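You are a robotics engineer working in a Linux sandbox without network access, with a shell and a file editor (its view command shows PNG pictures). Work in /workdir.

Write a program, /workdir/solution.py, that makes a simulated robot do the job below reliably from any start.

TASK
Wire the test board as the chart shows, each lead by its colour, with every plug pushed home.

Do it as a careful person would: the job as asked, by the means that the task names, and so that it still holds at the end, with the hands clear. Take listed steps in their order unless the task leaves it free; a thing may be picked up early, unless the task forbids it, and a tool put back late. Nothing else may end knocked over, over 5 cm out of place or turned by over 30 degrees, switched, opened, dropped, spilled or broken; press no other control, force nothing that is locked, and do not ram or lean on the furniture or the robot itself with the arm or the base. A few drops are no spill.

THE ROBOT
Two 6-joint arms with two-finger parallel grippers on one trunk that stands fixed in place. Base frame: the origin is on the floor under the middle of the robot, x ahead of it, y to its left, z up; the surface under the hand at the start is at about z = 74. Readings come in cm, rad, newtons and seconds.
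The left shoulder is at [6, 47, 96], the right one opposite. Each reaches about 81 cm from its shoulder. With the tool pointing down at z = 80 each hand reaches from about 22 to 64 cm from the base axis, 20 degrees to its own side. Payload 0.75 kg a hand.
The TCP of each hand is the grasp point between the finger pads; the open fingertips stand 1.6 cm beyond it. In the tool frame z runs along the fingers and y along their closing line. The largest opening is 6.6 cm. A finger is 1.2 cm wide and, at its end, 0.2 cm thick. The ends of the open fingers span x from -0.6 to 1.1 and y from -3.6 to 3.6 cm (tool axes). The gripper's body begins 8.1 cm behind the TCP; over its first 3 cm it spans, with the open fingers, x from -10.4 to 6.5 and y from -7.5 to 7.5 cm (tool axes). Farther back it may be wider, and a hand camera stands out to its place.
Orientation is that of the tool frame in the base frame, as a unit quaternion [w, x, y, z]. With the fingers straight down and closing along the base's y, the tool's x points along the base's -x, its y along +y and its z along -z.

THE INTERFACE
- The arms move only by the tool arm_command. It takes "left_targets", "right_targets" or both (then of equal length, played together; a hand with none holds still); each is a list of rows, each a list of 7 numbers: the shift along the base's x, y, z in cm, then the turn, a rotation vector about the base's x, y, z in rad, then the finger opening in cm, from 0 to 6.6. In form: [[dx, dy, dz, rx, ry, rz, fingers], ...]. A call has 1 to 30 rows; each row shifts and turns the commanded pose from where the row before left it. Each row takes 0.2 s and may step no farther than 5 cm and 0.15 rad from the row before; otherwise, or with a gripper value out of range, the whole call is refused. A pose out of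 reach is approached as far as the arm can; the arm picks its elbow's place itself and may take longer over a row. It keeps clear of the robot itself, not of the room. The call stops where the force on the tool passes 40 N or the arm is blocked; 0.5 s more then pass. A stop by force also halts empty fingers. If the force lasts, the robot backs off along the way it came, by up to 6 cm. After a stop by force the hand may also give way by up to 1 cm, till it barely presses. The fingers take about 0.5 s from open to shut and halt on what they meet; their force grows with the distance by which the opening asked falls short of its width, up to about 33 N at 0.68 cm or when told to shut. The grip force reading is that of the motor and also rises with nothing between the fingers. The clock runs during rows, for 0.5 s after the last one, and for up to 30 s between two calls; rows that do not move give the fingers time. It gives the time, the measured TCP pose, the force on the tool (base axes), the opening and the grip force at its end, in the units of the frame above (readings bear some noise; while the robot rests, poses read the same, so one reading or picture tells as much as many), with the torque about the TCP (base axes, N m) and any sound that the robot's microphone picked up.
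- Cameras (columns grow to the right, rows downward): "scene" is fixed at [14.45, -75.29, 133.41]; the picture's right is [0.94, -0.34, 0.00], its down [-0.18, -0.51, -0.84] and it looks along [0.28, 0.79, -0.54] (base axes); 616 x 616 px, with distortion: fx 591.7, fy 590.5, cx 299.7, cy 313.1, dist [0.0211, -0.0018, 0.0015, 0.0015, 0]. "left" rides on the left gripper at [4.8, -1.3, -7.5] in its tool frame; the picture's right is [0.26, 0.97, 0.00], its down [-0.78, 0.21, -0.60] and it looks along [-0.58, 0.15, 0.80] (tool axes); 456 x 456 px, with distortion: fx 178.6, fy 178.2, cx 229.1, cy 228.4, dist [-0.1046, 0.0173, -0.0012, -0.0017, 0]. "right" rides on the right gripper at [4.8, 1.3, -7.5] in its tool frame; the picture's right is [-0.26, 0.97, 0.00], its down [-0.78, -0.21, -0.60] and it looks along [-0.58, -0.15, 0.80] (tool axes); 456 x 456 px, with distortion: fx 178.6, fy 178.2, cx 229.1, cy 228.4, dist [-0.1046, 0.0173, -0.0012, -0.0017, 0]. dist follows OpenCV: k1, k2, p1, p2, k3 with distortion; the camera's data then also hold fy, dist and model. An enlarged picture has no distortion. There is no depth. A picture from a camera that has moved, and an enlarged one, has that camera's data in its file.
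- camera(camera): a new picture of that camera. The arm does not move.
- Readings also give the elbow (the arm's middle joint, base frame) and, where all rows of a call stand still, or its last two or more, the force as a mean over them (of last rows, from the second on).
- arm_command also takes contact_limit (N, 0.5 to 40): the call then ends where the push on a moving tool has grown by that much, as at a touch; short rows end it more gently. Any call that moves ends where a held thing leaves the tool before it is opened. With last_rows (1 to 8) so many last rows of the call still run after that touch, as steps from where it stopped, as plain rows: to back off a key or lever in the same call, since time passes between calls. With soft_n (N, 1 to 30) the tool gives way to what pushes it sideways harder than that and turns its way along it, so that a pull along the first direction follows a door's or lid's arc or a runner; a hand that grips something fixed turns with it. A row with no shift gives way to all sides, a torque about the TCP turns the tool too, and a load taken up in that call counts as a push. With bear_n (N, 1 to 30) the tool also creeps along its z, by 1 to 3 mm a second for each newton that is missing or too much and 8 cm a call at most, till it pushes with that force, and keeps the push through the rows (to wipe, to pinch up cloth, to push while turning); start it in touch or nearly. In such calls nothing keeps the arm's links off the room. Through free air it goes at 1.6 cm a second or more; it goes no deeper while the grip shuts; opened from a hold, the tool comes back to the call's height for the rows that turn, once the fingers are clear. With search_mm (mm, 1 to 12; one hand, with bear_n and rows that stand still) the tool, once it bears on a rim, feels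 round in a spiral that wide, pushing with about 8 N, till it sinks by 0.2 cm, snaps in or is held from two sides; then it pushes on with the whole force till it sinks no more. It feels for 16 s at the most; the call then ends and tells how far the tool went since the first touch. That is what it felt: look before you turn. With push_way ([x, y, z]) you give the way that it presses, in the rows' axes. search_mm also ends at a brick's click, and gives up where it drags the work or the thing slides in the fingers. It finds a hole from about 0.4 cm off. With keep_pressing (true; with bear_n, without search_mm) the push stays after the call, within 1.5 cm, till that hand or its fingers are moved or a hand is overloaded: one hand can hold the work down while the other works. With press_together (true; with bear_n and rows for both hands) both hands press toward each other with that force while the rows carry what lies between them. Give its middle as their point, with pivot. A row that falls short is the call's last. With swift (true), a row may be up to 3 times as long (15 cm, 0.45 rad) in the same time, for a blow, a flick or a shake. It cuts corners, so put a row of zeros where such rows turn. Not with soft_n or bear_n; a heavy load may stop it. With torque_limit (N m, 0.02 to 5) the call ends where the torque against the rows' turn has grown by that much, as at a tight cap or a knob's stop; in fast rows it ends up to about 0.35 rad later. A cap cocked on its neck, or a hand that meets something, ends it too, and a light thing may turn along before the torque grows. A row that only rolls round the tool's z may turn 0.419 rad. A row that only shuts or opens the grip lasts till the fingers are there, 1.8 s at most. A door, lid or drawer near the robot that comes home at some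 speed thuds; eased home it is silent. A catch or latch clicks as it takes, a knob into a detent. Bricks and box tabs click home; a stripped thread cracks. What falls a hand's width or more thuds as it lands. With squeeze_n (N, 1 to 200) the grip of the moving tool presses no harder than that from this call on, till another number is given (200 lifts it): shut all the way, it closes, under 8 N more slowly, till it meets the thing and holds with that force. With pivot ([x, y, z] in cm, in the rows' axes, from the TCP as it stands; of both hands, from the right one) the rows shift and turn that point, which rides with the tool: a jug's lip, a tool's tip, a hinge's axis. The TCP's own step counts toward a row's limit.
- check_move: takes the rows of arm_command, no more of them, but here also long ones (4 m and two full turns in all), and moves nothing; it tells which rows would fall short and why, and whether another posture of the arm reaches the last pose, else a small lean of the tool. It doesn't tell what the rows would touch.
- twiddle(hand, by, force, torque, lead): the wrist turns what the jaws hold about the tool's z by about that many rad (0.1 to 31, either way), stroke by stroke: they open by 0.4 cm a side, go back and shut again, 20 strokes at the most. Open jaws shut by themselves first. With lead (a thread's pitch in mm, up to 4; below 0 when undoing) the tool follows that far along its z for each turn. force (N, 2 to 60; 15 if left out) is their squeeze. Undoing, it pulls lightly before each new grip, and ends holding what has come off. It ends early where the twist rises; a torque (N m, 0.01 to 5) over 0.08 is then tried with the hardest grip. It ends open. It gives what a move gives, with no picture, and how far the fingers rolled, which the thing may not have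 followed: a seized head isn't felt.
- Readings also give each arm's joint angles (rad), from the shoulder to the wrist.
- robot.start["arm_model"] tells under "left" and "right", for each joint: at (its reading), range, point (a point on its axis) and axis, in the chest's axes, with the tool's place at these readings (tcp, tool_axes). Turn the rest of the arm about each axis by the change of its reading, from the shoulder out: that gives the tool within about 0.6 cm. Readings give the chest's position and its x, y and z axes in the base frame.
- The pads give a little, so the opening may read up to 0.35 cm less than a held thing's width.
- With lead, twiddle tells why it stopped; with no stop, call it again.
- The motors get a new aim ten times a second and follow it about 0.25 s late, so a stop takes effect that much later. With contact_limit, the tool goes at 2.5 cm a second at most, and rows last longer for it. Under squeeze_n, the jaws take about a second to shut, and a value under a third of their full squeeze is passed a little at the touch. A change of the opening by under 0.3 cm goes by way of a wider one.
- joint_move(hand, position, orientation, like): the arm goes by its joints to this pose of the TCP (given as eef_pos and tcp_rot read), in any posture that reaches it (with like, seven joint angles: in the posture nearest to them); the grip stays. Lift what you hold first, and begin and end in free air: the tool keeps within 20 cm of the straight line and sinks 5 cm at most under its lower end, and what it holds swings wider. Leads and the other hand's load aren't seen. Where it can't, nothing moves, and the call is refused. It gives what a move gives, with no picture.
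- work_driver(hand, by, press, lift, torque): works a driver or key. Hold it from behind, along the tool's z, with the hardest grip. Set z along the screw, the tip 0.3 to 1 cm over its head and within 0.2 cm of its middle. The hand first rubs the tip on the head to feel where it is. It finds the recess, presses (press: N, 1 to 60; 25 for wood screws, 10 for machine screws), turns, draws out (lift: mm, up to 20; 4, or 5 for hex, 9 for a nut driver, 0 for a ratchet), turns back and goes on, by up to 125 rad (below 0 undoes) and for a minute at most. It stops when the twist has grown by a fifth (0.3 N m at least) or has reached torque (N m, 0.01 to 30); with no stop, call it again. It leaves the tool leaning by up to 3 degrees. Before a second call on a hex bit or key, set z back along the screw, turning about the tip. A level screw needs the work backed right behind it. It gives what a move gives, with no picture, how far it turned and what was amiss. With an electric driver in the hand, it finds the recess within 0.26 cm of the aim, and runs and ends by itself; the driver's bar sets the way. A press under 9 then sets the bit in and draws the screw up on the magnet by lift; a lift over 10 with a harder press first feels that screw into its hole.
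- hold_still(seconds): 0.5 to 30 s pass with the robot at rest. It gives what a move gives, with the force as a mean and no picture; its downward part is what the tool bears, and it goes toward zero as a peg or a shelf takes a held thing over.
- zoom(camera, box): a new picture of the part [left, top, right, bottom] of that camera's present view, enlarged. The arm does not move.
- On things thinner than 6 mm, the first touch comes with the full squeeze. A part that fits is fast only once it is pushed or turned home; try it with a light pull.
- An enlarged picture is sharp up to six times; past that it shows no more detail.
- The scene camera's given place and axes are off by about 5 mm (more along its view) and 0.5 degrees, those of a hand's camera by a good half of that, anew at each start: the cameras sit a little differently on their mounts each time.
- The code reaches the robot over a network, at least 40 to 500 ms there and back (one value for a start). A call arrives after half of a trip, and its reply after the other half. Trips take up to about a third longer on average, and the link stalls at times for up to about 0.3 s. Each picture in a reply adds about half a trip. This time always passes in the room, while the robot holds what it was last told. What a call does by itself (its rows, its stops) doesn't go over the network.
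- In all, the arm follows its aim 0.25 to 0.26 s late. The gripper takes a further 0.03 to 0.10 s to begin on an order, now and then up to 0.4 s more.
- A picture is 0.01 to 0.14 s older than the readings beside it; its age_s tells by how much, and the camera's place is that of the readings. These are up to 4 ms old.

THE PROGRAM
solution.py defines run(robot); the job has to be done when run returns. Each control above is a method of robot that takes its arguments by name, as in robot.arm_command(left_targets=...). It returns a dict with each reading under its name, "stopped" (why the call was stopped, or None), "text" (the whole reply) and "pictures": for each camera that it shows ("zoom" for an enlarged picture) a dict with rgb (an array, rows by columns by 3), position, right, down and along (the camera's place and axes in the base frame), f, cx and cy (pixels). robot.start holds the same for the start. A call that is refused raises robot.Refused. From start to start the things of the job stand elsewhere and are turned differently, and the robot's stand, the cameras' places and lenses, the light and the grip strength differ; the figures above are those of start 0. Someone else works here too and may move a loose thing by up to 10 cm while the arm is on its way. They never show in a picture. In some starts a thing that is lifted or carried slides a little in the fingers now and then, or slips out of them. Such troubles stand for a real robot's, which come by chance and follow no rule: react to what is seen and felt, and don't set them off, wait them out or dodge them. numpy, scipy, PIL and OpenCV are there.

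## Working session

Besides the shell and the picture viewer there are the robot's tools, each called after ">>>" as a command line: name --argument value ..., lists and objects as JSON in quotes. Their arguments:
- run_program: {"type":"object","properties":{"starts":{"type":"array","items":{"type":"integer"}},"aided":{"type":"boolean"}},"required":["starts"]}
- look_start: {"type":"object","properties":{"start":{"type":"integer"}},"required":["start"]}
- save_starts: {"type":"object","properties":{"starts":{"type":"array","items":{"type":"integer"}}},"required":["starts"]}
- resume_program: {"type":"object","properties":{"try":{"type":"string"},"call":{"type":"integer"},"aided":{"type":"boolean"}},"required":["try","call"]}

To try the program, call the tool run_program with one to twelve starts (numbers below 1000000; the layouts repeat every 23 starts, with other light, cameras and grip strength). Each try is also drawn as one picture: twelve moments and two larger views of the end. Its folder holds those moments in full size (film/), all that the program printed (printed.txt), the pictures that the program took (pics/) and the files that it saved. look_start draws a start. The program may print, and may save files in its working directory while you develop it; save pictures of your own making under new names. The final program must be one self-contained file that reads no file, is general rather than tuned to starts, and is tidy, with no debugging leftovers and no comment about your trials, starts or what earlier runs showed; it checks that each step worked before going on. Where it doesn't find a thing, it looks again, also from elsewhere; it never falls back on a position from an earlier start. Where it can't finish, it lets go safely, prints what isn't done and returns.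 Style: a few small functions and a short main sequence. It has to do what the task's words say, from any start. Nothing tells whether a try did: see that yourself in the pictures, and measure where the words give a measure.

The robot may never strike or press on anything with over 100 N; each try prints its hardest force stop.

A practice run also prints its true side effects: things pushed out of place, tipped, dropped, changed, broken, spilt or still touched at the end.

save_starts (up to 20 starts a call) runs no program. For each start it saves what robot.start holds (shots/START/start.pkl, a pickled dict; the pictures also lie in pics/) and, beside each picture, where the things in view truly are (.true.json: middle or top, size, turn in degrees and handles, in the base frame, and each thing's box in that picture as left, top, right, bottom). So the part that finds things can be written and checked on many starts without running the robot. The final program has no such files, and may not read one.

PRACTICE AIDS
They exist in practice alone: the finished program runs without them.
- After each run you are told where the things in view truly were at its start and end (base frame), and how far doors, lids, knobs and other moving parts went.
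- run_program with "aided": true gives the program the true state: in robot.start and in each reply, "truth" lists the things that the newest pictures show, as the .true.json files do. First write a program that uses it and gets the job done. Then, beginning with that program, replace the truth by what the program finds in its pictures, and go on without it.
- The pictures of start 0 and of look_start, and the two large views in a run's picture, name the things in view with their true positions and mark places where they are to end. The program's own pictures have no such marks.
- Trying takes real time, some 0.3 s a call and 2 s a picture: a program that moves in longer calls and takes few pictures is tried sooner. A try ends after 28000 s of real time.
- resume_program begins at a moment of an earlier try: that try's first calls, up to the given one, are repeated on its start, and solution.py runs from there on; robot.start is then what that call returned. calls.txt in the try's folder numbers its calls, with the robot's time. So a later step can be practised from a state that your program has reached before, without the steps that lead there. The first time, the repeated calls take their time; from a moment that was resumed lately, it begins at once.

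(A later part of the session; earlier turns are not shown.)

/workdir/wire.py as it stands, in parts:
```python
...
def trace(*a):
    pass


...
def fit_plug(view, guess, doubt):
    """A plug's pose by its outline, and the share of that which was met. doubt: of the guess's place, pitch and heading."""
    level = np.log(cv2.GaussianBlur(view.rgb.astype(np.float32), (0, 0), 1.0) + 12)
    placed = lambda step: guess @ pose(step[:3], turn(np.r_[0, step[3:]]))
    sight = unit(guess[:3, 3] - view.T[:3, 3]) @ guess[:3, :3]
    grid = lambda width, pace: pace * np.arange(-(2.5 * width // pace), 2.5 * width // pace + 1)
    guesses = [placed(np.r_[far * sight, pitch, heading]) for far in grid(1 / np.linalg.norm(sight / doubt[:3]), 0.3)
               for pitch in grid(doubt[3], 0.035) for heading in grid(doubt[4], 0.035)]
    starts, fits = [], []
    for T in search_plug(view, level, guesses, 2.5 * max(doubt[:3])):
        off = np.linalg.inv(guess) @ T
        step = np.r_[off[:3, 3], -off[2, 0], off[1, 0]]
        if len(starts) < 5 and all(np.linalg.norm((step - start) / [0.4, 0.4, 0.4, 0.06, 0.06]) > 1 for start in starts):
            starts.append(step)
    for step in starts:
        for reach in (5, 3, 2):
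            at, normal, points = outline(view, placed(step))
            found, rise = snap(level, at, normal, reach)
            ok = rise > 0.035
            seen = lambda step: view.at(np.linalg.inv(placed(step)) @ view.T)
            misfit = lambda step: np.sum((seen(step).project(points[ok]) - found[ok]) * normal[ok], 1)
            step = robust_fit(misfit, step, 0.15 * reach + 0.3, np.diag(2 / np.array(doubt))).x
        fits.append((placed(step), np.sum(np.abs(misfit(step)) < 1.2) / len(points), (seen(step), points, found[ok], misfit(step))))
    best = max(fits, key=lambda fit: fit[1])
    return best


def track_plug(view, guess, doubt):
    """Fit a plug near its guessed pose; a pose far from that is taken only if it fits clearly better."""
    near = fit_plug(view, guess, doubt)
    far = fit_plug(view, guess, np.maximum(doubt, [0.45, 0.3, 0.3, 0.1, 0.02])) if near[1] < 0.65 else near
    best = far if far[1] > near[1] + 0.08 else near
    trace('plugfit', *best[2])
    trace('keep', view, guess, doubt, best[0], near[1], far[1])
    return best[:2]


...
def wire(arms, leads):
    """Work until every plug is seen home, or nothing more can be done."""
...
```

```bash
cd /workdir && sed -n 420,900p wire.py
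```

```text
    """One arm. Its poses are true ones in the board's frame; its errors are learnt from pictures of the board."""

    JOINTS = [0, 1, 3, 4, 5, 6]
    USUAL = np.radians([35, 35, 90, -20, 45, 50])
    STIFFNESS = 100 * np.array([145, 195, 500, 77, 115, 30])
    GUESS = np.r_[np.zeros(6), 55, 0, 74, np.zeros(6)]
    DOUBT = np.r_[[0.06] * 6, 10, 10, 0.5, [0.25] * 3, [0.005] * 3]
    SCATTER = np.diag(np.r_[[0.15] * 3, [0.006] * 3]) ** 2

    def __init__(self, robot, name):
        self.robot, self.name, self.side = robot, name, 1 if name == 'left' else -1
        self.model, self.chest = robot.start['arm_model'][name], np.array(robot.start['chest position'])
        self.shoulder = self.chest + self.model['point'][0]
        self.heard, self.held, self.roll, self.parked = '', None, 0, False
        self.forget()
        self.take(robot.start)
        self.aim, self.opening = self.read, WIDE_OPEN

    def forget(self):
        self.errors, self.spread, self.sightings = self.GUESS, np.diag(self.DOUBT ** 2), []

    def take(self, reply):
        self.read = pose(reply[self.name + '_eef_pos'], Rotation.from_quat(np.roll(reply[self.name + '_tcp_rot'], -1)).as_matrix())
        self.angles = np.array(reply[self.name + '_joint angles'])[self.JOINTS]
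        self.gap, self.force = reply[self.name + '_finger_gap'], np.array(reply[self.name + '_wrist_force'])
        self.heard += str(reply.get('heard') or '')

    def chain(self, angles):
        """The hand's displacement from the model's posture, and each joint's point and axis."""
        T, points, axes = np.eye(4), [], []
        for j, angle in zip(self.JOINTS, angles):
            points.append(T[:3, :3] @ (self.chest + self.model['point'][j]) + T[:3, 3])
            axes.append(unit(T[:3, :3] @ self.model['axis'][j]))
            R = turn(axes[-1] * (angle - self.model['at'][j]))
            T = pose(points[-1] - R @ points[-1], R) @ T
        return T, np.array(points), np.array(axes)

    def jacobian(self, angles, place):
        _, points, axes = self.chain(angles)
        return np.vstack([np.cross(axes, place - points).T, axes.T])

    def to_board(self, angles):
        """The transform from what the motors read at these angles to the truth in the board's frame."""
        return shifted(self.chain(angles + self.errors[:6])[0] @ np.linalg.inv(self.chain(angles)[0]), -self.errors[6:9])

    @property
    def here(self):
        return self.to_board(self.angles) @ self.read

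    def camera(self, angles, read):
        """The camera's pose by the error model, and how it changes with the errors."""
        T = self.to_board(angles) @ read @ pose(self.errors[9:12], turn(self.errors[12:]))
        joints = self.jacobian(angles + self.errors[:6], T[:3, 3] + self.errors[6:9])
        return T, np.hstack([joints, -np.eye(6, 3), np.kron(np.eye(2), T[:3, :3])])

    def learn(self, read, seen, evidence):
        """Add a sighting of the board and fit the errors to all of them."""
        self.sightings.append((self.angles, read, seen, np.linalg.solve(np.eye(6) + evidence @ self.SCATTER, evidence)))
        for _ in range(2):
            H, g = np.diag(self.DOUBT ** -2), (self.GUESS - self.errors) * self.DOUBT ** -2
            for angles, read, seen, weight in self.sightings:
                T, A = self.camera(angles, read)
                miss = step_between(T, seen)
                weight = weight / (1 + miss @ weight @ miss / 30) if len(self.sightings) > 4 else weight
                H, g = H + A.T @ weight @ A, g + A.T @ weight @ miss
            self.spread = np.linalg.inv(H)
            self.errors = self.errors + self.spread @ g

    def look(self, box):
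        """A picture, placed by the error model, and the inverse root of that place's spread."""
        view = View(self.robot.zoom(camera=self.name, box=box)['pictures']['zoom'])
        view.read = view.T
        view.T, A = self.camera(self.angles, view.read)
        return view, np.linalg.inv(np.linalg.cholesky(A @ self.spread @ A.T + self.SCATTER))

    def send(self, rows):
        reply = self.robot.arm_command(**{self.name + '_targets': [[float(v) for v in row] for row in rows]})
        self.take(reply)
        self.parked = False
        if reply['stopped'] or 'out of reach' in reply['text']:
            self.aim = self.read
            raise Trouble(f'the {self.name} arm stopped: {reply["stopped"] or "out of reach"}')

    def play(self, aims, opening=None):
        """Send the commanded pose through these poses, a row each."""
        self.opening = self.opening if opening is None else opening
        for first in range(0, len(aims), 30):
            part = aims[first:first + 30]
            self.send([[*step_between(a, b), self.opening] for a, b in zip([self.aim] + part, part)])
            self.aim = part[-1]
        if self.held is not None and self.gap < 1:
            raise Trouble('the plug slipped out of the fingers')

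    def line(self, start, goal, pace):
        step = step_between(start, goal)
        count = int(np.ceil(max(np.linalg.norm(step[:3]) / pace, np.linalg.norm(step[3:]) / 0.1, 1)))
        return [nudged(start, step * (i + 1) / count) for i in range(count)]

    def solve(self, goal):
        """The joint readings at which the hand truly has the pose goal, and the pose that is read there."""
        angles, tool = self.USUAL, np.linalg.inv(self.chain(self.angles)[0]) @ self.read
        scale = np.r_[1, 1, 1, 30, 30, 30] ** 2
        for _ in range(20):
            T = self.chain(angles)[0] @ tool
            J = self.jacobian(angles, T[:3, 3])
            step = np.linalg.solve((J.T * scale) @ J + np.eye(6), (J.T * scale) @ step_between(T, shifted(goal, self.errors[6:9])))
            angles = angles + step * min(1, 0.3 / np.abs(step).max())
            angles[2] = max(angles[2], 0.3)
            if np.abs(step).max() < 1e-3:
                break
        angles = angles - self.errors[:6]
        return angles, np.linalg.inv(self.to_board(angles)) @ goal

    def ease(self, goal):
        """By how many degrees the elbow stays off full stretch and the wrist off its dead point at this pose."""
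        _, _, elbow, twist, bend, roll = self.solve(goal)[0]
        return np.degrees(min(elbow - 0.7, bend * np.cos(twist + 0.65) - 0.2, 2.7 - abs(roll)))

    def reaches(self, *goals):
        """Whether the robot expects to get through these poses."""
        aims = [self.aim] + [self.solve(goal)[1] for goal in goals]
        rows = [[*step_between(a, b).tolist(), self.opening] for a, b in zip(aims, aims[1:])]
        return 'every row is in reach' in self.robot.check_move(**{self.name + '_targets': rows})['text']

    def move(self, *goals, opening=None):
        """Go through these poses in straight lines."""
        aims = [self.aim]
        for goal in goals:
            aims += self.line(aims[-1], self.solve(goal)[1], 2.5)
        self.play(aims[1:], opening)

    def creep(self, goal, pace=0.4):
        """Shift the command by what is missing to goal. That is exact while the joints keep their way, despite friction."""
        self.play(self.line(self.aim, nudged(self.aim, step_between(self.read, self.solve(goal)[1])), pace))
        trace('creep', self.name, step_between(goal, self.here), np.round(np.degrees(self.angles)).astype(int).tolist())

    def grip(self, opening):
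        """Bring the fingers gently to this opening."""
        self.opening = opening
        self.send([[0] * 6 + [min(gap, WIDE_OPEN)] for gap in [*np.linspace(self.gap, max(opening, 0.7), 7)[1:], opening, opening]])


# ---------------------------------------------------------------- finding things

def sight_board(arm):
    """Take a picture, find the board in it and learn from that. Tells how many edge points were met."""
    view, prior = arm.look(WIDE)
    steps = [np.zeros(6)] if arm.sightings else match_sockets(view, prior)
    if not steps:
        return 0
    seen, evidence, met = max((fit_board(view, prior, step) for step in steps), key=lambda fit: len(fit[2]))
    trace('sight', arm.name, len(met), step_between(view.T, seen))
    if len(met) >= (60 if arm.sightings else 170):
        arm.learn(view.read, seen, evidence)
    return len(met)


def calibrate(arm):
    """Find the board, then learn the arm's errors from views all over its working space."""
    s = arm.side
    park(arm.other)
    for x, y, z, tilt in [(37, 11, 96, 37), (34, 6, 95, 42), (38, 14, 93, 33), (32, 10, 99, 40)]:
        arm.forget()
        arm.play(arm.line(arm.aim, pose([x, y * s, z], stance(tilt)), 3), WIDE_OPEN)
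        sight_board(arm)
        for x, y, z, tilt, heading, roll in TOUR:
            if not arm.sightings:
                break
            arm.move(pose([x, y * s, z], stance(tilt, heading * s, roll * s)))
            if sight_board(arm) < 170 and len(arm.sightings) <= 2:
                break
        if len(arm.sightings) >= len(TOUR) - 1:
            return
    raise Trouble(f'the {arm.name} hand does not find the board')


def survey(arms, viewpoint):
    """The whole table, each half as its arm sees it from above."""
    x, y, z, tilt, heading = SURVEYS[viewpoint % len(SURVEYS)]
    views = []
    for arm in sorted(arms, key=lambda arm: arm.parked):
        park(arm.other)
        arm.move(pose([x, y * arm.side, z], stance(tilt, heading * arm.side)), opening=WIDE_OPEN)
        views.append(arm.look(HIGH)[0])
    return Table(views, (-37, -48), (-1, 48), 0.6)


def clutter(cables, plug, length, inner, outer):
    """The area of leads in two strips beside a lying plug."""
    along, aside = np.abs((cables - plug[:2, 3]) @ plug[:2, :2]).T
    return np.sum((along < length) & (aside >= inner) & (aside < outer)) * (2 * CELL) ** 2


def see_held(arm, view, doubt):
    """Find the plug between the fingers."""
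    plug, share = track_plug(view, arm.here @ arm.held, doubt)
    held = np.linalg.inv(arm.here) @ plug
    trace('held', round(share, 2), held[:3, 3], round(np.degrees(np.arcsin(held[2, 0])), 1), 'pitch', round(-np.degrees(np.arcsin(plug[2, 0])), 1))
    if share < 0.35:
        raise Trouble('the plug is not seen between the fingers')
    arm.held = held


# ---------------------------------------------------------------- handling plugs

def hand_for(plug, held, roll, back=0.0):
    """The hand's pose for a plug's pose, rolled about the plug (degrees) and drawn back along the fingers."""
    return plug @ pose(np.zeros(3), turn(np.radians(roll) * X)) @ np.linalg.inv(held) @ pose(-back * Z, np.eye(3))


def comfort(arm, hand):
    """Below zero where the arm cannot take this pose near the table or the gripper would touch the board or the stand."""
    corners = BODY @ hand[:3, :3].T + hand[:3, 3]
    off_board = np.all((corners[:, 0] < -1) | (corners[:, 2] > 13.3))
    off_stand = hand[0] @ [0, 0, -8, 1] + arm.errors[6] > 24.2 - 0.2 * hand[2, 3]
    return min(arm.ease(hand), 8) if off_board and off_stand else -99


def choose_grasp(arm, plug):
    """The best way to take a lying plug: its pose in the hand and the roll, or None."""
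    grasps = [(pose(GRIP, stance(tilt).T), roll) for tilt in TILTS for roll in (0, 10, -10)]
    best = max(grasps, key=lambda grasp: comfort(arm, hand_for(plug, *grasp)))
    return best if comfort(arm, hand_for(plug, *best)) >= 0 else None


def park(arm):
    if not arm.parked:
        arm.play(arm.line(arm.aim, pose([28, 30 * arm.side, 100], stance(0)), 3))
        arm.parked = True


def pick(arm, colour, plug, held, roll):
    """Take a lying plug by its body and lift it."""
    park(arm.other)
    hover = hand_for(plug, held, roll, 5)
    arm.move(shifted(hover, 7 * Z), hover, opening=OPEN)
    near = Table([arm.look(NEAR)[0]], plug[:2, 3] - 6, plug[:2, 3] + 6, PLUG_R).plugs(colour)
    near = [p for p, _ in near if np.linalg.norm(p[:3, 3] - plug[:3, 3]) < 2.5 and p[:3, 0] @ plug[:3, 0] > 0.9]
    if not near:
        raise Trouble(f'the {colour} plug has moved')
    plug = near[0]
    for back in (3.4, 2.1):
        arm.creep(hand_for(plug, held, roll, back))
        seen, share = track_plug(arm.look(CLOSE)[0], plug, [0.4, 0.3, 0.2, 0.012, 0.05])
        trace('lying', round(share, 2), step_between(plug, seen), seen[:3, 3])
        if share > 0.4:
            plug = pose(seen[:3, 3], turn(heading_of(seen) * Z) @ turn(-np.arcsin(seen[2, 0]) * Y))
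    for back in (0.9, 0):
        arm.creep(hand_for(plug, held, roll, back))
    arm.grip(0)
    trace('gripped', arm.gap, step_between(hand_for(plug, held, roll), arm.here))
    if not 1.15 < arm.gap < 1.6:
        raise Trouble(f'the fingers did not close on the {colour} plug alone')
    arm.held, arm.roll = held, roll
    plug = shifted(plug, 3 * Z - 3.5 * plug[:3, 0])
    arm.creep(hand_for(plug, held, roll), pace=1)
    see_held(arm, arm.look(CLOSE)[0], [0.3, 0.15, 0.2, 0.02, 0.015])
    arm.move(hand_for(pose([min(plug[0, 3], -9), plug[1, 3], CARRY], plug[:3, :3]), held, roll))


def lay_down(arm, plug, roll):
    """Put the held plug on the table, let go and rise."""
    at = lambda height: hand_for(shifted(plug, height * Z), arm.held, roll)
    arm.move(at(CARRY - PLUG_R), at(3.5))
    for height in (2, 1, 0.35):
        arm.creep(at(height))
    let_go(arm)


def let_go(arm):
    """Open the fingers and draw them back and up."""
    arm.held = None
    arm.grip(OPEN)
    arm.creep(arm.here @ pose(-3.5 * Z, np.eye(3)), pace=1)
    rise(arm)


def rise(arm):
    x, y, z = arm.here[:3, 3]
    arm.move(pose([min(x, -9), y, max(z, 15)], arm.here[:3, :3]))


def push(arm):
    """Press the held plug ahead, harder step by step while it yields, then ease off. Tells how far it went."""
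    way = arm.to_board(arm.angles)[:3, :3].T @ X
    depths, strain, went = [arm.read[:3, 3] @ way], np.zeros(6), 0
    idle = arm.force @ way
    while len(depths) <= 9 and 'snap' not in arm.heard and np.linalg.norm(arm.force) < 30:
        J = arm.jacobian(arm.angles, arm.read[:3, 3])
        step = J @ (J.T @ np.r_[2.8 * way, 0, 0, 0] / arm.STIFFNESS)
        arm.play(arm.line(arm.aim, nudged(arm.aim, step + np.r_[went * way, 0, 0, 0]), 0.2))
        strain += step
        depths.append(arm.read[:3, 3] @ way)
        went = min(depths[-1] - depths[-2], 0.25)
        trace('push', round(depths[-1] - depths[0], 2), round(idle - arm.force @ way, 1), arm.heard)
        if len(depths) > 4 and depths[-1] - depths[-4] < 0.19:
            break
    arm.play(arm.line(arm.aim, nudged(arm.aim, -0.85 * strain), 0.4))
    return depths[-1] - depths[0]


def insert(arm, name):
    """Bring the held plug before a socket, line it up by sight and push it home."""
    hole = socket(name)
    at = lambda back, up, roll: hand_for(pose(hole + [-TIP - back, 0, up], np.eye(3)), arm.held, roll)
    arm.roll = roll = max([0, -10, 10, -17, 17, -24, 24, -31, 31], key=lambda roll: min(arm.ease(at(-TRAVEL, 0, roll)), 10))
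    trace('insert', name, roll, arm.ease(at(-1, 0, roll)))
    for lift in (0, 0, 0.12, -0.12):
        arm.move(at(6, CARRY - SOCKET_Z, roll), at(4.6, 1, roll))
        for back in (3.4, 2.5, 1.7):
            arm.creep(at(back, lift, roll))
            view = arm.look(CLOSE)[0]
            see_held(arm, view, [0.1, 0.1, 0.1, 0.02, 0.01])
            seen, share = fit_socket(view, name, hole)
            trace('hole', round(share, 2), seen - socket(name))
            if share > 0.5:
                hole = seen
        arm.heard = ''
        for back in (0.9, 0.35, -0.15):
            arm.creep(at(back, lift, roll), pace=0.15)
        trace('tip', (arm.here @ arm.held)[:3] @ [TIP, 0, 0, 1] - hole)
        went = push(arm)
        trace('pushed', arm.heard, (arm.here @ arm.held)[:3] @ [TIP, 0, 0, 1] - hole)
        if 'snap' in arm.heard:
            return
        arm.creep(at(2, lift, roll))
        if went > 0.6 and lift:
            break
    raise Trouble(f'the plug does not go into {name}')


def seated(arm, home, hand):
    """Whether a plug is seen at its pose home; hand is the pose in which it was pushed there."""
    park(arm.other)
    above = hand @ pose(-3.5 * Z, np.eye(3))
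    arm.move(shifted(above, [-4, 0, 6]), shifted(above, Z), opening=OPEN)
    view = arm.look(CLOSE)[0]
    plug, share = track_plug(view, home, [0.2, 0.2, 0.2, 0.03, 0.04])
    trace('seated', 'x', round(share, 2), step_between(home, plug))
    rise(arm)
    return share > 0.35 and home[0, 3] - plug[0, 3] < 0.5


def recover(arms, trouble):
    """After a mishap, lay down what is held and get the hands clear."""
    print(trouble)
    trace('TROUBLE', str(trouble))
    for arm in arms:
        try:
            if arm.held is not None and arm.gap > 1:
                x, y, _ = (arm.here @ arm.held)[:3, 3]
                arm.creep(shifted(arm.here, -np.clip(x + 8, 0, 7) * X))
                lay_down(arm, lying(min(x, -13), y, 0), arm.roll / 2)
            elif arm.here[2, 3] < 12:
                let_go(arm)
            elif arm.opening == 0:
                arm.move(pose([-22, arm.here[1, 3], 5], arm.here[:3, :3]))
                let_go(arm)
        except Trouble:
            arm.held = None
            arm.play(arm.line(arm.aim, shifted(arm.read, [-4, 0, 12]), 2), OPEN)


# ---------------------------------------------------------------- the job

def tips_at(arm, place, axes):
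    """The hand's pose with its fingertips at place, leaning toward or away from the shoulder if its reach needs that."""
    away = unit((place + arm.errors[6:9] - arm.shoulder) * [1, 1, 0])
    leans = [turn(np.radians(angle) * np.cross(away, Z)) @ axes for angle in sorted(range(-30, 41, 5), key=abs)]
    return max((pose(place - FINGER * axes[:, 2], axes) for axes in leans), key=lambda hand: min(comfort(arm, hand), 5))


def along_cable(arm, spot):
    """The hand's heading for closing across the cable at spot."""
    return arm.side * (10 - (10 - arm.side * np.degrees(spot[2])) % 180)


def pinch_pose(spot, axes, height):
    """The hand's pose over a spot on a cable, with the lowest corner of its fingertips at that height."""
    return pose([*spot[:2], height + np.abs(axes[2, :2]) @ [0.5, PINCH / 2]] - FINGER * axes[:, 2], axes)


def pinch_path(arm, spot, axes, height):
    over = pose([-22, arm.side * max(arm.side * spot[1], 8), 22], stance(0, -60 * arm.side))
    return over, pinch_pose(spot, axes, 12), pinch_pose(spot, axes, height)


def choose_pinch(lead, spots, worth):
    """The best of these spots on a lead that an arm reaches, its own arm if it can: the arm, the spot, tilt and roll."""
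    worth = worth - sum(2 * (np.linalg.norm(spots[:, :2] - miss, axis=1) < 1.5) for miss in lead.misses)
    order = np.argsort(-worth)[::4]
    leans = sorted(itertools.product((0, 8, -8, 16, -16), (0, 7, -7)), key=lambda lean: abs(lean[0]) + 1.5 * abs(lean[1]))
    for losses, arm in itertools.product([(0, 1.5), (1.5, 4), (4, 30)], lead.arms):
        for (tilt, roll), i in itertools.product(leans, [i for i in order if losses[0] <= worth.max() - worth[i] < losses[1]]):
            path = pinch_path(arm, spots[i], stance(tilt, along_cable(arm, spots[i]), roll), -0.8)
            if all(comfort(arm, hand) > 1 for hand in path[1:]):
                park(arm.other)
                if arm.reaches(*path):
                    return arm, spots[i], tilt, roll
    raise Trouble(f'the {lead.colour} lead lies out of reach')


def touch_down(arm, hand):
    """Lower the fingertips to the table, which is about where hand has them, and take the load off them."""
    idle = arm.force[2]
    arm.creep(hand)
    for _ in range(3):
        if arm.force[2] < idle + 4:
            arm.play([shifted(arm.aim, -0.2 * Z)])
    trace('touched', arm.force[2] - idle, (arm.here @ [0, 0, FINGER, 1])[2])
    arm.play([shifted(arm.aim, np.clip(arm.force[2] - idle, 0, 20) / 35 * Z)])
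    trace('eased', arm.force[2] - idle, (arm.here @ [0, 0, FINGER, 1])[2])


def pinch(arm, lead, spot, axes):
    """Take a lying cable between the fingertips and raise it a little."""
    lead.misses.append(spot[:2])
    arm.move(*pinch_path(arm, spot, axes, 5.5), opening=PINCH)
    near = Table([arm.look(NEAR)[0]], spot[:2] - 5, spot[:2] + 5, 0.25).stretches(lead.colour)
    near = near[(np.linalg.norm(near[:, :2] - spot[:2], axis=1) < 2) & (np.abs(np.cos(near[:, 2] - spot[2])) > 0.8)]
    if not len(near):
        raise Trouble(f'the {lead.colour} lead has moved')
    spot = near[np.linalg.norm(near[:, :2] - spot[:2], axis=1).argmin()]
    for height in (3, 1.6, 0.7):
        arm.creep(pinch_pose(spot, axes, height))
    touch_down(arm, pinch_pose(spot, axes, 0.05))
    arm.grip(0)
    trace('pinched', arm.name, spot, 0, arm.gap, arm.force)
    if not 0.1 < arm.gap < 0.5:
        raise Trouble(f'the fingers did not close on the {lead.colour} cable alone')
    arm.move(pinch_pose(spot, axes, 8))
    lead.misses.clear()


def trail(arm, axes, touch, end, length):
    """Let what hangs by length from the fingers come down at touch, draw its top to end and let go."""
    path = []
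    for angle in np.radians([90, 70, 50, 30, 15, 0]):
        place = np.r_[touch + np.cos(angle) * (end - touch), 1.5 + (length - 1.5) * np.sin(angle) + 4 * (not path)]
        path.append(tips_at(arm, place, turn(-0.02 * length * np.sin(angle) * Y) @ axes))
    arm.move(path[0])
    arm.robot.hold_still(seconds=2)
    trace('hanging', arm.gap)
    if arm.gap < 0.1:
        raise Trouble('the cable slipped out of the fingers')
    arm.move(*path[1:])
    arm.grip(PINCH)
    arm.move(shifted(path[-1], 12 * Z))


# ---------------------------------------------------------------- the job

class Lead:
    """A lead, the sockets that still wait for it and what is known of how it lies."""

    def __init__(self, colour, arms):
        self.colour, self.lane, self.empty = colour, LANES[colour], list(WIRING[colour])
        self.arms = arms if self.lane > 0 else arms[::-1]
        self.arm, self.seats, self.misses = self.arms[0], {}, []
        self.tries = self.moves = self.handled = 0

    def find(self, table):
        """Note where it lies and its loose plugs, the outer one first."""
        self.points = table.points[::2, ::2][table.mask(self.colour)[::2, ::2]]
        found = table.plugs(self.colour)[:len(self.empty)] if self.empty else []
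        self.plugs = sorted((plug for plug, _ in found), key=lambda plug: -self.arm.side * plug[1] @ [-8, 0, 0, 1])
        if self.empty:
            trace('survey', '', self.colour, [np.round(p[:2, 3], 1).tolist() + [round(np.degrees(heading_of(p))), round(float(sc), 2)] for p, sc in found])

    @property
    def loose(self):
        return len(self.empty) == 2

    def in_lane(self):
        return len(self.plugs) == 2 and all(abs(plug[1, 3] - self.lane) < 9.5 for plug in self.plugs)

    def twisted(self):
        """Whether the two halves of a loose lead meet between its plugs and its middle."""
        ends = np.array([plug[:2, 3] for plug in self.plugs])
        middle = self.points[self.from_ends(self.points).argmax()]
        way = unit(ends.mean(0) - middle)
```

```bash
cd /workdir && sed -n 900,1050p wire.py; cat devsol.py; cat dev.py; cat rp.py
```

```text
        way = unit(ends.mean(0) - middle)
        along, aside = np.array([way, [way[1], -way[0]]]) @ (self.points - middle).T
        slices = [aside[np.abs(along - at) < 0.9] for at in np.arange(3, np.min((ends - middle) @ way) - 4.5)]
        trace('widths', [round(float(np.ptp(across)), 1) for across in slices if len(across)])
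        return any(np.ptp(across) < 2 for across in slices if len(across))

    def handy(self, leads):
        """Whether its arm can take each loose plug, with room for the fingers."""
        cables = np.vstack([lead.points for lead in leads])
        taken = np.array([SOCKETS[name] for lead in leads for name in WIRING[lead.colour] if name not in lead.empty])
        roomy = lambda plug: clutter(cables, plug, 1.2, 1.1, 1.7) < 0.6 and (plug[0, 3] < -7 or np.all(np.abs(taken - plug[1, 3]) > 2.8))
        trace('handy', self.colour, [(clutter(cables, plug, 1.2, 1.1, 1.7), bool(roomy(plug)), choose_grasp(self.arm, plug) is not None) for plug in self.plugs])
        return len(self.plugs) == len(self.empty) and all(roomy(plug) and choose_grasp(self.arm, plug) for plug in self.plugs)

    def may_lie_under(self, other):
        if other is self or other.handled < self.handled or not len(other.points):
            return False
        return np.sum(cKDTree(other.points).query(self.points)[0] < 0.5) > 5

    def from_ends(self, points):
        """How far these points lie from its plugs, or else from the board."""
        return np.min([np.linalg.norm(points[:, :2] - plug[:2, 3], axis=1) for plug in self.plugs] or [-points[:, 0]], 0)

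    def burden(self, table, other):
        """Whether the other lead passes over the middle of this one and would ride along on it."""
        if other is self or not other.loose or not len(self.points):
            return False
        return np.any(self.from_ends(table.passes(other.colour, self.colour)) > self.from_ends(self.points).max() - 6)


def landing(arm, lead, leads):
    """Where a hanging lead is to touch down and its middle to end: as near its lane as arm gets, clear of the others."""
    others = [other for other in leads if other is not lead and len(other.points)]
    cables = np.vstack([np.empty((0, 2))] + [other.points for other in others])
    bends = np.vstack([np.empty((0, 2))] + [other.points[other.points[:, 0] < other.points[:, 0].min() + 4] for other in others if other.loose])
    own = arm is lead.arm
    ideal = np.array([[-5, lead.lane], [-27.5, lead.lane]] if own else [[-6, 7 * arm.side], [-27.5, -2 * arm.side]])

    def cost(ends):
        heading = np.arctan2(*(ends[0] - ends[1])[::-1])
        whole, plugs = lying(*ends.mean(0), heading), lying(-8, ends[0, 1], heading)
        astray = 0.1 * np.abs(ends - ideal).sum() + own * 2 * abs(heading)
        return astray + clutter(bends, whole, 14, 0, 7) + 0.1 * clutter(cables, whole, 14, 0, 7) + own * 0.6 * clutter(cables, plugs, 5, 0, 7)

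    return min((ideal + arm.side * np.array([[0, a], [0, b]]) for a in range(-2, 5, 2) for b in range(-6, 7, 2)), key=cost)


def lay_out(lead, leads, table):
    """Lift a loose lead clear by the middle of its cable and lay it in or toward its lane, plugs ahead."""
    spots = table.stretches(lead.colour)
    if not len(spots):
        raise Trouble(f'the {lead.colour} lead is not in sight')
    arm, spot, tilt, roll = choose_pinch(lead, spots, lead.from_ends(spots))
    touch, end = landing(arm, lead, leads)
    trace('layout', arm.name, lead.colour, spot, tilt, roll, touch[1], end[1])
    axes = stance(tilt, along_cable(arm, spot), roll)
    pinch(arm, lead, spot, axes)
    arm.move(tips_at(arm, np.array([-22, arm.side * max(arm.side * spot[1], 3), 29]), axes))
    trail(arm, stance(tilt, np.degrees(np.arctan2(*(touch - end)[::-1])) - 90 * arm.side), touch, end, 23.5)


def draw_out(lead, leads, table):
    """Lift an awkward plug by the cable behind it and lay it on a clear place, pointing at the board."""
    spots, cables, plug = table.stretches(lead.colour), np.vstack([each.points for each in leads]), lead.plugs[0]
    behind = np.linalg.norm(spots[:, :2] - plug[:2] @ [-7, 0, 0, 1], axis=1)
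    if not np.any(behind < 4):
        raise Trouble(f'the cable behind the {lead.colour} plug is covered')
    arm, spot, tilt, roll = choose_pinch(lead, spots[behind < 4], -behind[behind < 4])
    ys = lead.arm.side * (np.arange(3, 24) if arm is lead.arm else np.arange(-3, 1))
    y = min(ys, key=lambda y: clutter(cables, lying(-13, y, 0), 4, 0, 3) + 0.05 * abs(y - plug[1, 3]))
    trace('drawout', arm.name, lead.colour, spot, tilt, y)
    axes = stance(tilt, along_cable(arm, spot), roll)
    pinch(arm, lead, spot, axes)
    arm.move(tips_at(arm, np.array([min(spot[0], -14), arm.side * max(arm.side * spot[1], 0), 14]), axes))
    forward = (plug[:2, 3] - spot[:2]) @ axes[:2, 0] < 0
    trail(arm, stance(tilt, 0 if forward else -170 * arm.side), np.array([-12, y]), np.array([-20, y]), 9)


def plug_in(lead):
    """Take the lead's outer loose plug to its outer empty socket."""
    arm, plug, name = lead.arm, lead.plugs[0], lead.empty[0]
    grasp = choose_grasp(arm, plug)
    if not grasp:
        raise Trouble(f'the {lead.colour} plug lies out of reach')
    trace('chosen', plug[:2, 3], name)
    pick(arm, lead.colour, plug, *grasp)
    insert(arm, name)
    lead.seats[lead.empty.pop(0)] = arm.here @ arm.held, arm.here
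    lead.tries = lead.moves = 0
    let_go(arm)


def advance(leads, table, step):
    """Do what is next: first bring the loose leads to their lanes, then plug them in, laying anew what lies badly."""
    for lead in leads:
        lead.find(table)
    waiting = [lead for lead in leads if lead.empty and lead.tries < TRIES]
    astray = [lead for lead in waiting if lead.loose and not lead.in_lane() and lead.moves < 4]
    lead = min(astray, key=lambda lead: (lead.moves, -abs(lead.lane))) if astray else waiting[0]
    lead.tries += 1
    trace('state', lead.colour, lead.moves, bool(astray), [o.colour for o in leads if lead.may_lie_under(o)])
    if lead.loose and lead.moves < 5 and (astray or not lead.handy(leads) or lead.twisted() or any(map(lead.may_lie_under, leads))):
        lead = next((other for other in waiting if other.moves < 3 and lead.burden(table, other) and not other.burden(table, lead)), lead)
        lay_out(lead, leads, table)
        lead.moves += 1
    elif not lead.plugs:
        raise Trouble(f'no loose {lead.colour} plug is in sight')
    elif not lead.handy(leads) and lead.tries % 3:
        draw_out(lead, leads, table)
    else:
        plug_in(lead)
    lead.handled = step


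def wire(arms, leads):
    """Work until every plug is seen home, or nothing more can be done."""
    steps, mishaps = itertools.count(1), 0
    for _ in range(3):
        while any(lead.empty and lead.tries < TRIES for lead in leads) and mishaps < 2 * TRIES:
            try:
                advance(leads, survey(arms, mishaps), next(steps))
                mishaps = 0
            except Trouble as trouble:
                mishaps += 1
                recover(arms, trouble)
        for lead in leads:
            lead.empty = [name for name in WIRING[lead.colour] if name not in lead.seats or not seated(lead.arm, *lead.seats[name])]
        if not any(lead.empty and lead.tries < TRIES for lead in leads):
            return


def run(robot):
    arms = left, right = Arm(robot, 'left'), Arm(robot, 'right')
    left.other, right.other = right, left
    leads = [Lead(colour, arms) for colour in WIRING]
    try:
        for arm in arms:
            calibrate(arm)
        wire(arms, leads)
    except Trouble as trouble:
        recover(arms, trouble)
    for arm in arms:
        park(arm)
    missing = [name for lead in leads for name in lead.empty]
    print(f'Not plugged in: {", ".join(missing)}' if missing else 'All plugs are home.')
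import sys; sys.path.insert(0,'/workdir')
import wire as W, dev
def run(robot):
    robot=dev.Spy(robot,W)
    try: W.run(robot)
    finally: robot.save()
import pickle, numpy as np, cv2, time, glob, copy
np.set_printoptions(precision=2, suppress=True, linewidth=200)
SKIP=('left','right','chest','t:','stops so far')
class Spy:
    def __init__(s, robot, mod):
        s.r=robot; s.start=robot.start; s.Refused=robot.Refused; s.n=0; s.t0=time.time(); s.truth=robot.start.get('truth'); s.t=0
        s.f=open('notes.txt','w',buffering=1); s.ev=[]; mod.trace=s.trace; s.mod=mod; s.arms=[]; s.states={}; s.log=[]
        pickle.dump(robot.start,open('start.pkl','wb'))
        init=mod.Arm.__init__
        def new(a,*k): init(a,*k); s.arms.append(a)
        mod.Arm.__init__=new
    def snap(s):
        s.states[s.n]=[{k:copy.deepcopy(v) for k,v in a.__dict__.items() if k not in('robot','reply','other')} for a in s.arms]
    def restore(s,run,n):
        st=pickle.load(open(glob.glob(f'/workdir/runs/{run}*/states.pkl')[0],'rb'))[n]; s.n=n
        for d in st:
            a=s.mod.Arm.__new__(s.mod.Arm); a.__dict__.update(d); a.robot=s; s.arms.append(a)
        s.arms[0].other,s.arms[1].other=s.arms[1],s.arms[0]
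        return s.arms
    def __getattr__(s,name):
        def call(**kw):
            s.snap()
            r=getattr(s.r,name)(**kw); s.n+=1
            if name=='check_move' and 'every' not in r['text']: s.note('check',r['text'][:150])
            s.t=r.get('t',s.t)
            if r.get('truth'): s.truth=r['truth']
            s.last=r
            s.log.append((s.n,name,kw,{k:v for k,v in r.items() if k!='pictures'}))
            extra=[l for l in r['text'].split('\n') if not l.startswith(SKIP) and 'times; it has' not in l and l!=r.get('stopped')]
            if name=='arm_command':
                h='left' if 'left_targets' in kw else 'right'
                opts={k:np.round(v,2) for k,v in kw.items() if 'targets' not in k}
                if opts or extra or r['stopped']: s.note('  call',s.n,h,opts,'F',r[h+'_wrist_force'],'gap',r[h+'_finger_gap'],r['stopped'],extra)
            return r
        return call
    def note(s,*a): print(f'[{s.n}|{s.t:.0f}|{time.time()-s.t0:.0f}]',*a,file=s.f)
    def trace(s,kind,*a):
        if kind in('board','plugfit','keep'):
            s.ev.append((kind,s.n,a)); return
        if kind=='survey': s.colour=a[1]
        if kind=='state': s.colour=a[0]
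        if kind in('layout','drawout'): s.colour=a[1]
        if kind in('survey','lying','held','pushed','tip','hanging'): a=a+('T',s.plugs(getattr(s,'colour','zz')))
        if kind=='found': return
        s.note(kind,*[(np.r_[v[:3],np.degrees(v[3:])] if isinstance(v,np.ndarray) and v.shape==(6,) else v) for v in a])
    def plugs(s,c): return [(*np.round(np.array(t['centre'])-s.arms[0].errors[6:9],1).tolist(),int(t['yaw']+90),t['tilt']) for t in s.truth or [] if c+' plug' in t['name']]
    def save(s):
        s.snap()
        for k,v in (('ev',s.ev),('states',s.states),('log',s.log)): pickle.dump(v,open(k+'.pkl','wb'))
import sys,glob,re
for d in sorted(glob.glob(f'/workdir/runs/{sys.argv[1]}*')):
    L=open(d+'/notes.txt').read().split('\n'); out=[]; sv={}; z=lambda x:x.lstrip('0')
    for l in L:
        m=re.match(r'\[(\d+)\|(\d+)\|(\d+)\] (\S*) ?(.*)',l)
        if not m: continue
        n,t,w,k,r=m.groups(); r0=r.split(' T [')[0].strip(); sq=lambda s:re.sub(r'\s+',' ',s).replace(', ',',').replace('[ ','[').replace('np.float64','')
        if k=='survey': sv[r0.split()[0]]=re.sub(r'(\d)\.\d(?=,)',r'\1',sq(r0.split(None,1)[1]))
        if k=='state': out.append(f'\n  {n} {sq(r0)} {sv[r0.split()[0]]}')
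        if k=='handy' and ('False' in r0 or any(float(x)>=.6 for x in re.findall(r'[\d.]+(?=\)?,)',sq(r0)))): out.append('unhandy'+sq(r0.split(None,1)[1]))
        if k in('layout','drawout'): out.append(k.upper()+' '+re.sub(r'(\d\.\d)\d',r'\1',sq(r0)))
        if k=='widths': out.append('w%s'%min(eval(r0) or [9]))
        if k=='check': out.append('c')
        if k=='touched': out.append('t%.0f'%float(r0.split()[0]))
        if k=='eased': out.append('e%.0f'%float(r0.split()[0]))
        if k=='pinched': out.append('p'+r0.split(']')[1].split()[1])
        if k=='chosen': out.append(r0.split()[-1])
        if k=='lying': out.append('L'+z(r0.split()[0]))
        if k=='gripped': out.append('g'+r0.split()[0])
        if k=='held': out.append('h'+z(r0.split()[0])+'/'+r0.split(' pitch')[0].split()[-1].split('.')[0])
        if k=='hole' and float(r0.split()[0])<.5: out.append('o'+z(r0.split()[0]))
        if k=='insert': out.append('r'+r0.split()[1])
        if k=='push': last=r0
        if k=='pushed': out.append(('OK' if 'snap' in r0 else f'MISS@{n}')+'('+' '.join(last.split()[:2])+')')
        if k=='TROUBLE': out.append(f'TROUBLE@{n} '+r0[:95])
        if k=='seated': out.append(('\n  ' if not out[-1].strip().startswith('S') else '')+'S'+z(r0.split()[1])+'/'+r0.split('[')[1].split()[0])
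    print(d.split('/')[-1],'calls',n,'t',t,'wall',w,' '.join(out))
```

```bash
cd /workdir && cat > build.py <<'EOF'
import ast,re
src=open('wire.py').read(); tree=ast.parse(src); lines=src.split('\n'); drop=set()
for node in ast.walk(tree):
    if isinstance(node,ast.FunctionDef) and node.name=='trace': drop|=set(range(node.lineno,node.end_lineno+3))
    if isinstance(node,ast.Expr) and isinstance(node.value,ast.Call) and getattr(node.value.func,'id','')=='trace': drop|=set(range(node.lineno,node.end_lineno+1))
out='\n'.join(l for i,l in enumerate(lines,1) if i not in drop)
assert 'trace' not in out
compile(out,'solution.py','exec')
open('solution.py','w').write(out); print(len(out.split('\n')),'lines')
EOF
python - <<'EOF'
import re
s=open('/workdir/wire.py').read()
s=s.replace("""        fits.append((placed(step), np.sum(np.abs(misfit(step)) < 1.2) / len(points), (seen(step), points, found[ok], misfit(step))))
    best = max(fits, key=lambda fit: fit[1])
    return best
""","""        fits.append((placed(step), np.sum(np.abs(misfit(step)) < 1.2) / len(points)))
    return max(fits, key=lambda fit: fit[1])
""")
s=s.replace("""    best = far if far[1] > near[1] + 0.08 else near
    trace('plugfit', *best[2])
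    trace('keep', view, guess, doubt, best[0], near[1], far[1])
    return best[:2]
""","""    trace('keep', view, guess, doubt, (far if far[1] > near[1] + 0.08 else near)[0], near[1], far[1])
    return far if far[1] > near[1] + 0.08 else near
""")
s=s.replace("""        if self.empty:
            trace('survey', '', self.colour,""","""        trace('survey', '', self.colour,""")
open('/workdir/wire.py','w').write(s)
EOF
python build.py && python -m pyflakes solution.py 2>&1 | head
```

```text
1010 lines
python3.13: No module named pyflakes
```

>>> run_program --starts '[2,7,8,9,10,13]'

```text
start 2: the program ran to its end; ended at 1461 s after 721 calls; force stops 0; side effects: none; picture: runs/024_start2/film.png
truly, at the start (base frame, cm): green lead middle [32.8, -10.6, 74.3]; green plug middle [43.7, -3.0, 74.7], turned -77.0 degrees; green plug middle [45.7, -11.4, 74.7], turned -77.0 degrees; purple lead middle [32.5, 22.6, 74.3]; purple plug middle [43.4, 29.9, 74.7], turned -75.0 degrees; purple plug middle [45.7, 21.6, 74.7], turned -75.0 degrees; white lead middle [28.8, -23.6, 74.3]; white plug middle [37.2, -13.3, 74.8], turned -57.0 degrees; white plug middle [41.7, -20.6, 74.7], turned -58.0 degrees; orange lead middle [31.6, 6.5, 74.3]; orange plug middle [43.1, 13.0, 74.7], turned -79.0 degrees; orange plug middle [44.6, 4.6, 74.7], turned -79.0 degrees; wiring chart middle [72.3, 3.0, 90.3], turned -97.0 degrees
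truly, at the end (base frame, cm): green lead middle [39.7, 9.7, 76.3]; green plug middle [51.9, 15.5, 78.5], turned -90.0 degrees; green plug middle [51.8, 4.5, 78.6], turned -90.0 degrees; purple lead middle [41.3, 13.4, 77.1]; purple plug middle [51.9, 27.0, 78.6], turned -90.0 degrees; purple plug middle [51.8, -0.3, 78.5], turned -94.0 degrees; white lead middle [41.6, -19.3, 77.0]; white plug middle [51.9, -5.5, 78.5], turned -90.0 degrees; white plug middle [51.9, -33.0, 78.5], turned -90.0 degrees; orange lead middle [39.7, -16.2, 76.4]; orange plug middle [51.9, -10.5, 78.5], turned -89.0 degrees; orange plug middle [51.8, -21.5, 78.6], turned -90.0 degrees
the right arm stopped: out of reach
All plugs are home.

start 7: the program ran to its end; ended at 1013 s after 526 calls; force stops 0; side effects: none; picture: runs/024_start7/film.png
truly, at the start (base frame, cm): green lead middle [35.2, -4.7, 74.3]; green plug middle [48.4, -4.2, 74.7], turned -107.0 degrees; green plug middle [46.0, -12.5, 74.7], turned -107.0 degrees; purple lead middle [30.3, 28.4, 74.3]; purple plug middle [43.5, 28.1, 74.7], turned -110.0 degrees; purple plug middle [40.5, 20.0, 74.7], turned -110.0 degrees; white lead middle [33.2, -32.8, 74.3]; white plug middle [42.4, -23.3, 74.7], turned -63.0 degrees; white plug middle [46.3, -31.0, 74.7], turned -63.0 degrees; orange lead middle [34.6, 15.9, 74.3]; orange plug middle [47.7, 13.9, 74.7], turned -117.0 degrees; orange plug middle [43.8, 6.3, 74.7], turned -117.0 degrees; wiring chart middle [72.6, -13.0, 90.3], turned -88.0 degrees
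truly, at the end (base frame, cm): green lead middle [39.8, 10.1, 76.1]; green plug middle [51.9, 15.5, 78.5], turned -90.0 degrees; green plug middle [51.9, 4.6, 78.5], turned -92.0 degrees; purple lead middle [45.4, 10.8, 77.9]; purple plug middle [51.8, 26.9, 78.5], turned -87.0 degrees; purple plug middle [51.8, -0.3, 78.6], turned -94.0 degrees; white lead middle [41.4, -19.2, 76.8]; white plug middle [51.8, -5.5, 78.5], turned -90.0 degrees; white plug middle [51.8, -33.0, 78.5], turned -90.0 degrees; orange lead middle [39.7, -15.8, 76.2]; orange plug middle [51.9, -10.5, 78.5], turned -90.0 degrees; orange plug middle [51.9, -21.5, 78.5], turned -90.0 degrees
All plugs are home.

start 8: the program ran to its end; ended at 825 s after 527 calls; force stops 0; side effects: none; picture: runs/024_start8/film.png
truly, at the start (base frame, cm): green lead middle [32.2, -14.8, 74.3]; green plug middle [43.4, -7.8, 74.7], turned -77.0 degrees; green plug middle [45.3, -16.2, 74.7], turned -77.0 degrees; purple lead middle [32.6, 21.3, 74.3]; purple plug middle [45.7, 22.8, 74.7], turned -102.0 degrees; purple plug middle [43.8, 14.4, 74.7], turned -103.0 degrees; white lead middle [33.7, -33.2, 74.3]; white plug middle [46.2, -28.7, 74.7], turned -89.0 degrees; white plug middle [46.3, -37.3, 74.7], turned -89.0 degrees; orange lead middle [30.6, 5.1, 74.3]; orange plug middle [42.7, 10.5, 74.7], turned -85.0 degrees; orange plug middle [43.5, 2.0, 74.7], turned -85.0 degrees; wiring chart middle [71.8, 0.2, 90.3], turned -94.0 degrees
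truly, at the end (base frame, cm): green lead middle [39.6, 10.2, 76.3]; green plug middle [51.8, 15.5, 78.5], turned -90.0 degrees; green plug middle [51.8, 4.5, 78.5], turned -90.0 degrees; purple lead middle [41.4, 13.5, 77.0]; purple plug middle [51.9, 27.0, 78.5], turned -90.0 degrees; purple plug middle [51.8, -0.3, 78.5], turned -94.0 degrees; white lead middle [41.4, -19.3, 77.0]; white plug middle [51.8, -5.5, 78.5], turned -90.0 degrees; white plug middle [51.9, -33.0, 78.6], turned -90.0 degrees; orange lead middle [39.7, -16.3, 76.3]; orange plug middle [51.9, -10.5, 78.5], turned -89.0 degrees; orange plug middle [51.8, -21.5, 78.6], turned -90.0 degrees
the left arm stopped: out of reach
All plugs are home.

start 9: the program ran to its end; ended at 1226 s after 645 calls; force stops 0; side effects: none; picture: runs/024_start9/film.png
truly, at the start (base frame, cm): green lead middle [27.3, -11.8, 74.3]; green plug middle [39.4, -6.5, 74.7], turned -85.0 degrees; green plug middle [40.1, -15.1, 74.7], turned -85.0 degrees; purple lead middle [30.6, 22.6, 74.3]; purple plug middle [42.1, 29.1, 74.7], turned -80.0 degrees; purple plug middle [43.7, 20.6, 74.7], turned -80.0 degrees; white lead middle [31.7, -30.2, 74.3]; white plug middle [42.6, -22.7, 74.7], turned -74.0 degrees; white plug middle [44.9, -31.0, 74.7], turned -74.0 degrees; orange lead middle [33.6, 2.0, 74.3]; orange plug middle [42.0, 12.2, 74.7], turned -58.0 degrees; orange plug middle [46.5, 4.9, 74.7], turned -58.0 degrees
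truly, at the end (base frame, cm): green lead middle [39.7, 10.1, 76.3]; green plug middle [51.9, 15.5, 78.5], turned -90.0 degrees; green plug middle [51.9, 4.5, 78.5], turned -90.0 degrees; purple lead middle [41.4, 13.5, 77.0]; purple plug middle [51.9, 27.0, 78.5], turned -90.0 degrees; purple plug middle [51.8, -0.3, 78.5], turned -94.0 degrees; white lead middle [41.5, -19.3, 76.9]; white plug middle [51.9, -5.6, 78.5], turned -87.0 degrees; white plug middle [51.9, -33.0, 78.5], turned -90.0 degrees; orange lead middle [39.7, -16.1, 76.2]; orange plug middle [51.8, -10.5, 78.5], turned -89.0 degrees; orange plug middle [51.9, -21.5, 78.6], turned -90.0 degrees
the right arm stopped: out of reach
the right arm stopped: out of reach
All plugs are home.

start 10: the program ran to its end; ended at 984 s after 479 calls; force stops 0; side effects: none; picture: runs/024_start10/film.png
truly, at the start (base frame, cm): green lead middle [32.7, -12.5, 74.3]; green plug middle [45.1, -7.8, 74.7], turned -88.0 degrees; green plug middle [45.3, -16.4, 74.7], turned -88.0 degrees; purple lead middle [32.4, 24.0, 74.3]; purple plug middle [44.6, 29.2, 74.7], turned -86.0 degrees; purple plug middle [45.2, 20.7, 74.7], turned -86.0 degrees; white lead middle [29.8, -26.5, 74.3]; white plug middle [42.7, -23.7, 74.7], turned -97.0 degrees; white plug middle [41.7, -32.2, 74.7], turned -97.0 degrees; orange lead middle [29.7, 2.5, 74.3]; orange plug middle [42.2, 6.9, 74.7], turned -89.0 degrees; orange plug middle [42.3, -1.7, 74.7], turned -90.0 degrees; wiring chart middle [74.7, -3.3, 90.3], turned -86.0 degrees
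truly, at the end (base frame, cm): green lead middle [39.7, 10.2, 76.3]; green plug middle [51.9, 15.5, 78.5], turned -90.0 degrees; green plug middle [51.9, 4.5, 78.5], turned -91.0 degrees; purple lead middle [41.4, 13.4, 76.9]; purple plug middle [51.9, 27.0, 78.5], turned -90.0 degrees; purple plug middle [51.8, -0.4, 78.5], turned -94.0 degrees; white lead middle [41.4, -19.3, 77.1]; white plug middle [51.8, -5.5, 78.5], turned -89.0 degrees; white plug middle [51.8, -33.0, 78.5], turned -90.0 degrees; orange lead middle [39.7, -15.6, 76.3]; orange plug middle [51.9, -10.5, 78.5], turned -91.0 degrees; orange plug middle [51.9, -21.5, 78.5], turned -90.0 degrees
All plugs are home.

start 13: the program ran to its end; ended at 915 s after 481 calls; force stops 0; side effects: none; picture: runs/024_start13/film.png
truly, at the start (base frame, cm): green lead middle [31.0, -10.0, 74.4]; green plug middle [44.2, -11.3, 74.7], turned -111.0 degrees; green plug middle [40.7, -19.0, 74.7], turned -116.0 degrees; purple lead middle [35.5, 23.8, 74.3]; purple plug middle [48.6, 22.4, 74.7], turned -115.0 degrees; purple plug middle [45.0, 14.6, 74.7], turned -115.0 degrees; white lead middle [35.8, -31.9, 74.3]; white plug middle [48.9, -30.0, 74.7], turned -101.0 degrees; white plug middle [47.3, -38.4, 74.7], turned -101.0 degrees; orange lead middle [35.8, -2.9, 74.4]; orange plug middle [47.9, 2.5, 74.7], turned -81.0 degrees; orange plug middle [48.5, -5.2, 74.7], turned -84.0 degrees; wiring chart middle [74.1, 8.6, 90.3], turned -88.0 degrees
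truly, at the end (base frame, cm): green lead middle [39.7, 10.2, 76.3]; green plug middle [51.9, 15.5, 78.5], turned -90.0 degrees; green plug middle [51.9, 4.5, 78.6], turned -90.0 degrees; purple lead middle [41.3, 13.5, 77.0]; purple plug middle [51.9, 27.0, 78.5], turned -90.0 degrees; purple plug middle [51.8, -0.3, 78.5], turned -94.0 degrees; white lead middle [41.4, -19.4, 77.0]; white plug middle [51.9, -5.5, 78.5], turned -89.0 degrees; white plug middle [51.9, -33.0, 78.6], turned -90.0 degrees; orange lead middle [39.7, -16.2, 76.2]; orange plug middle [51.9, -10.5, 78.5], turned -89.0 degrees; orange plug middle [51.9, -21.5, 78.5], turned -90.0 degrees
All plugs are home.
```

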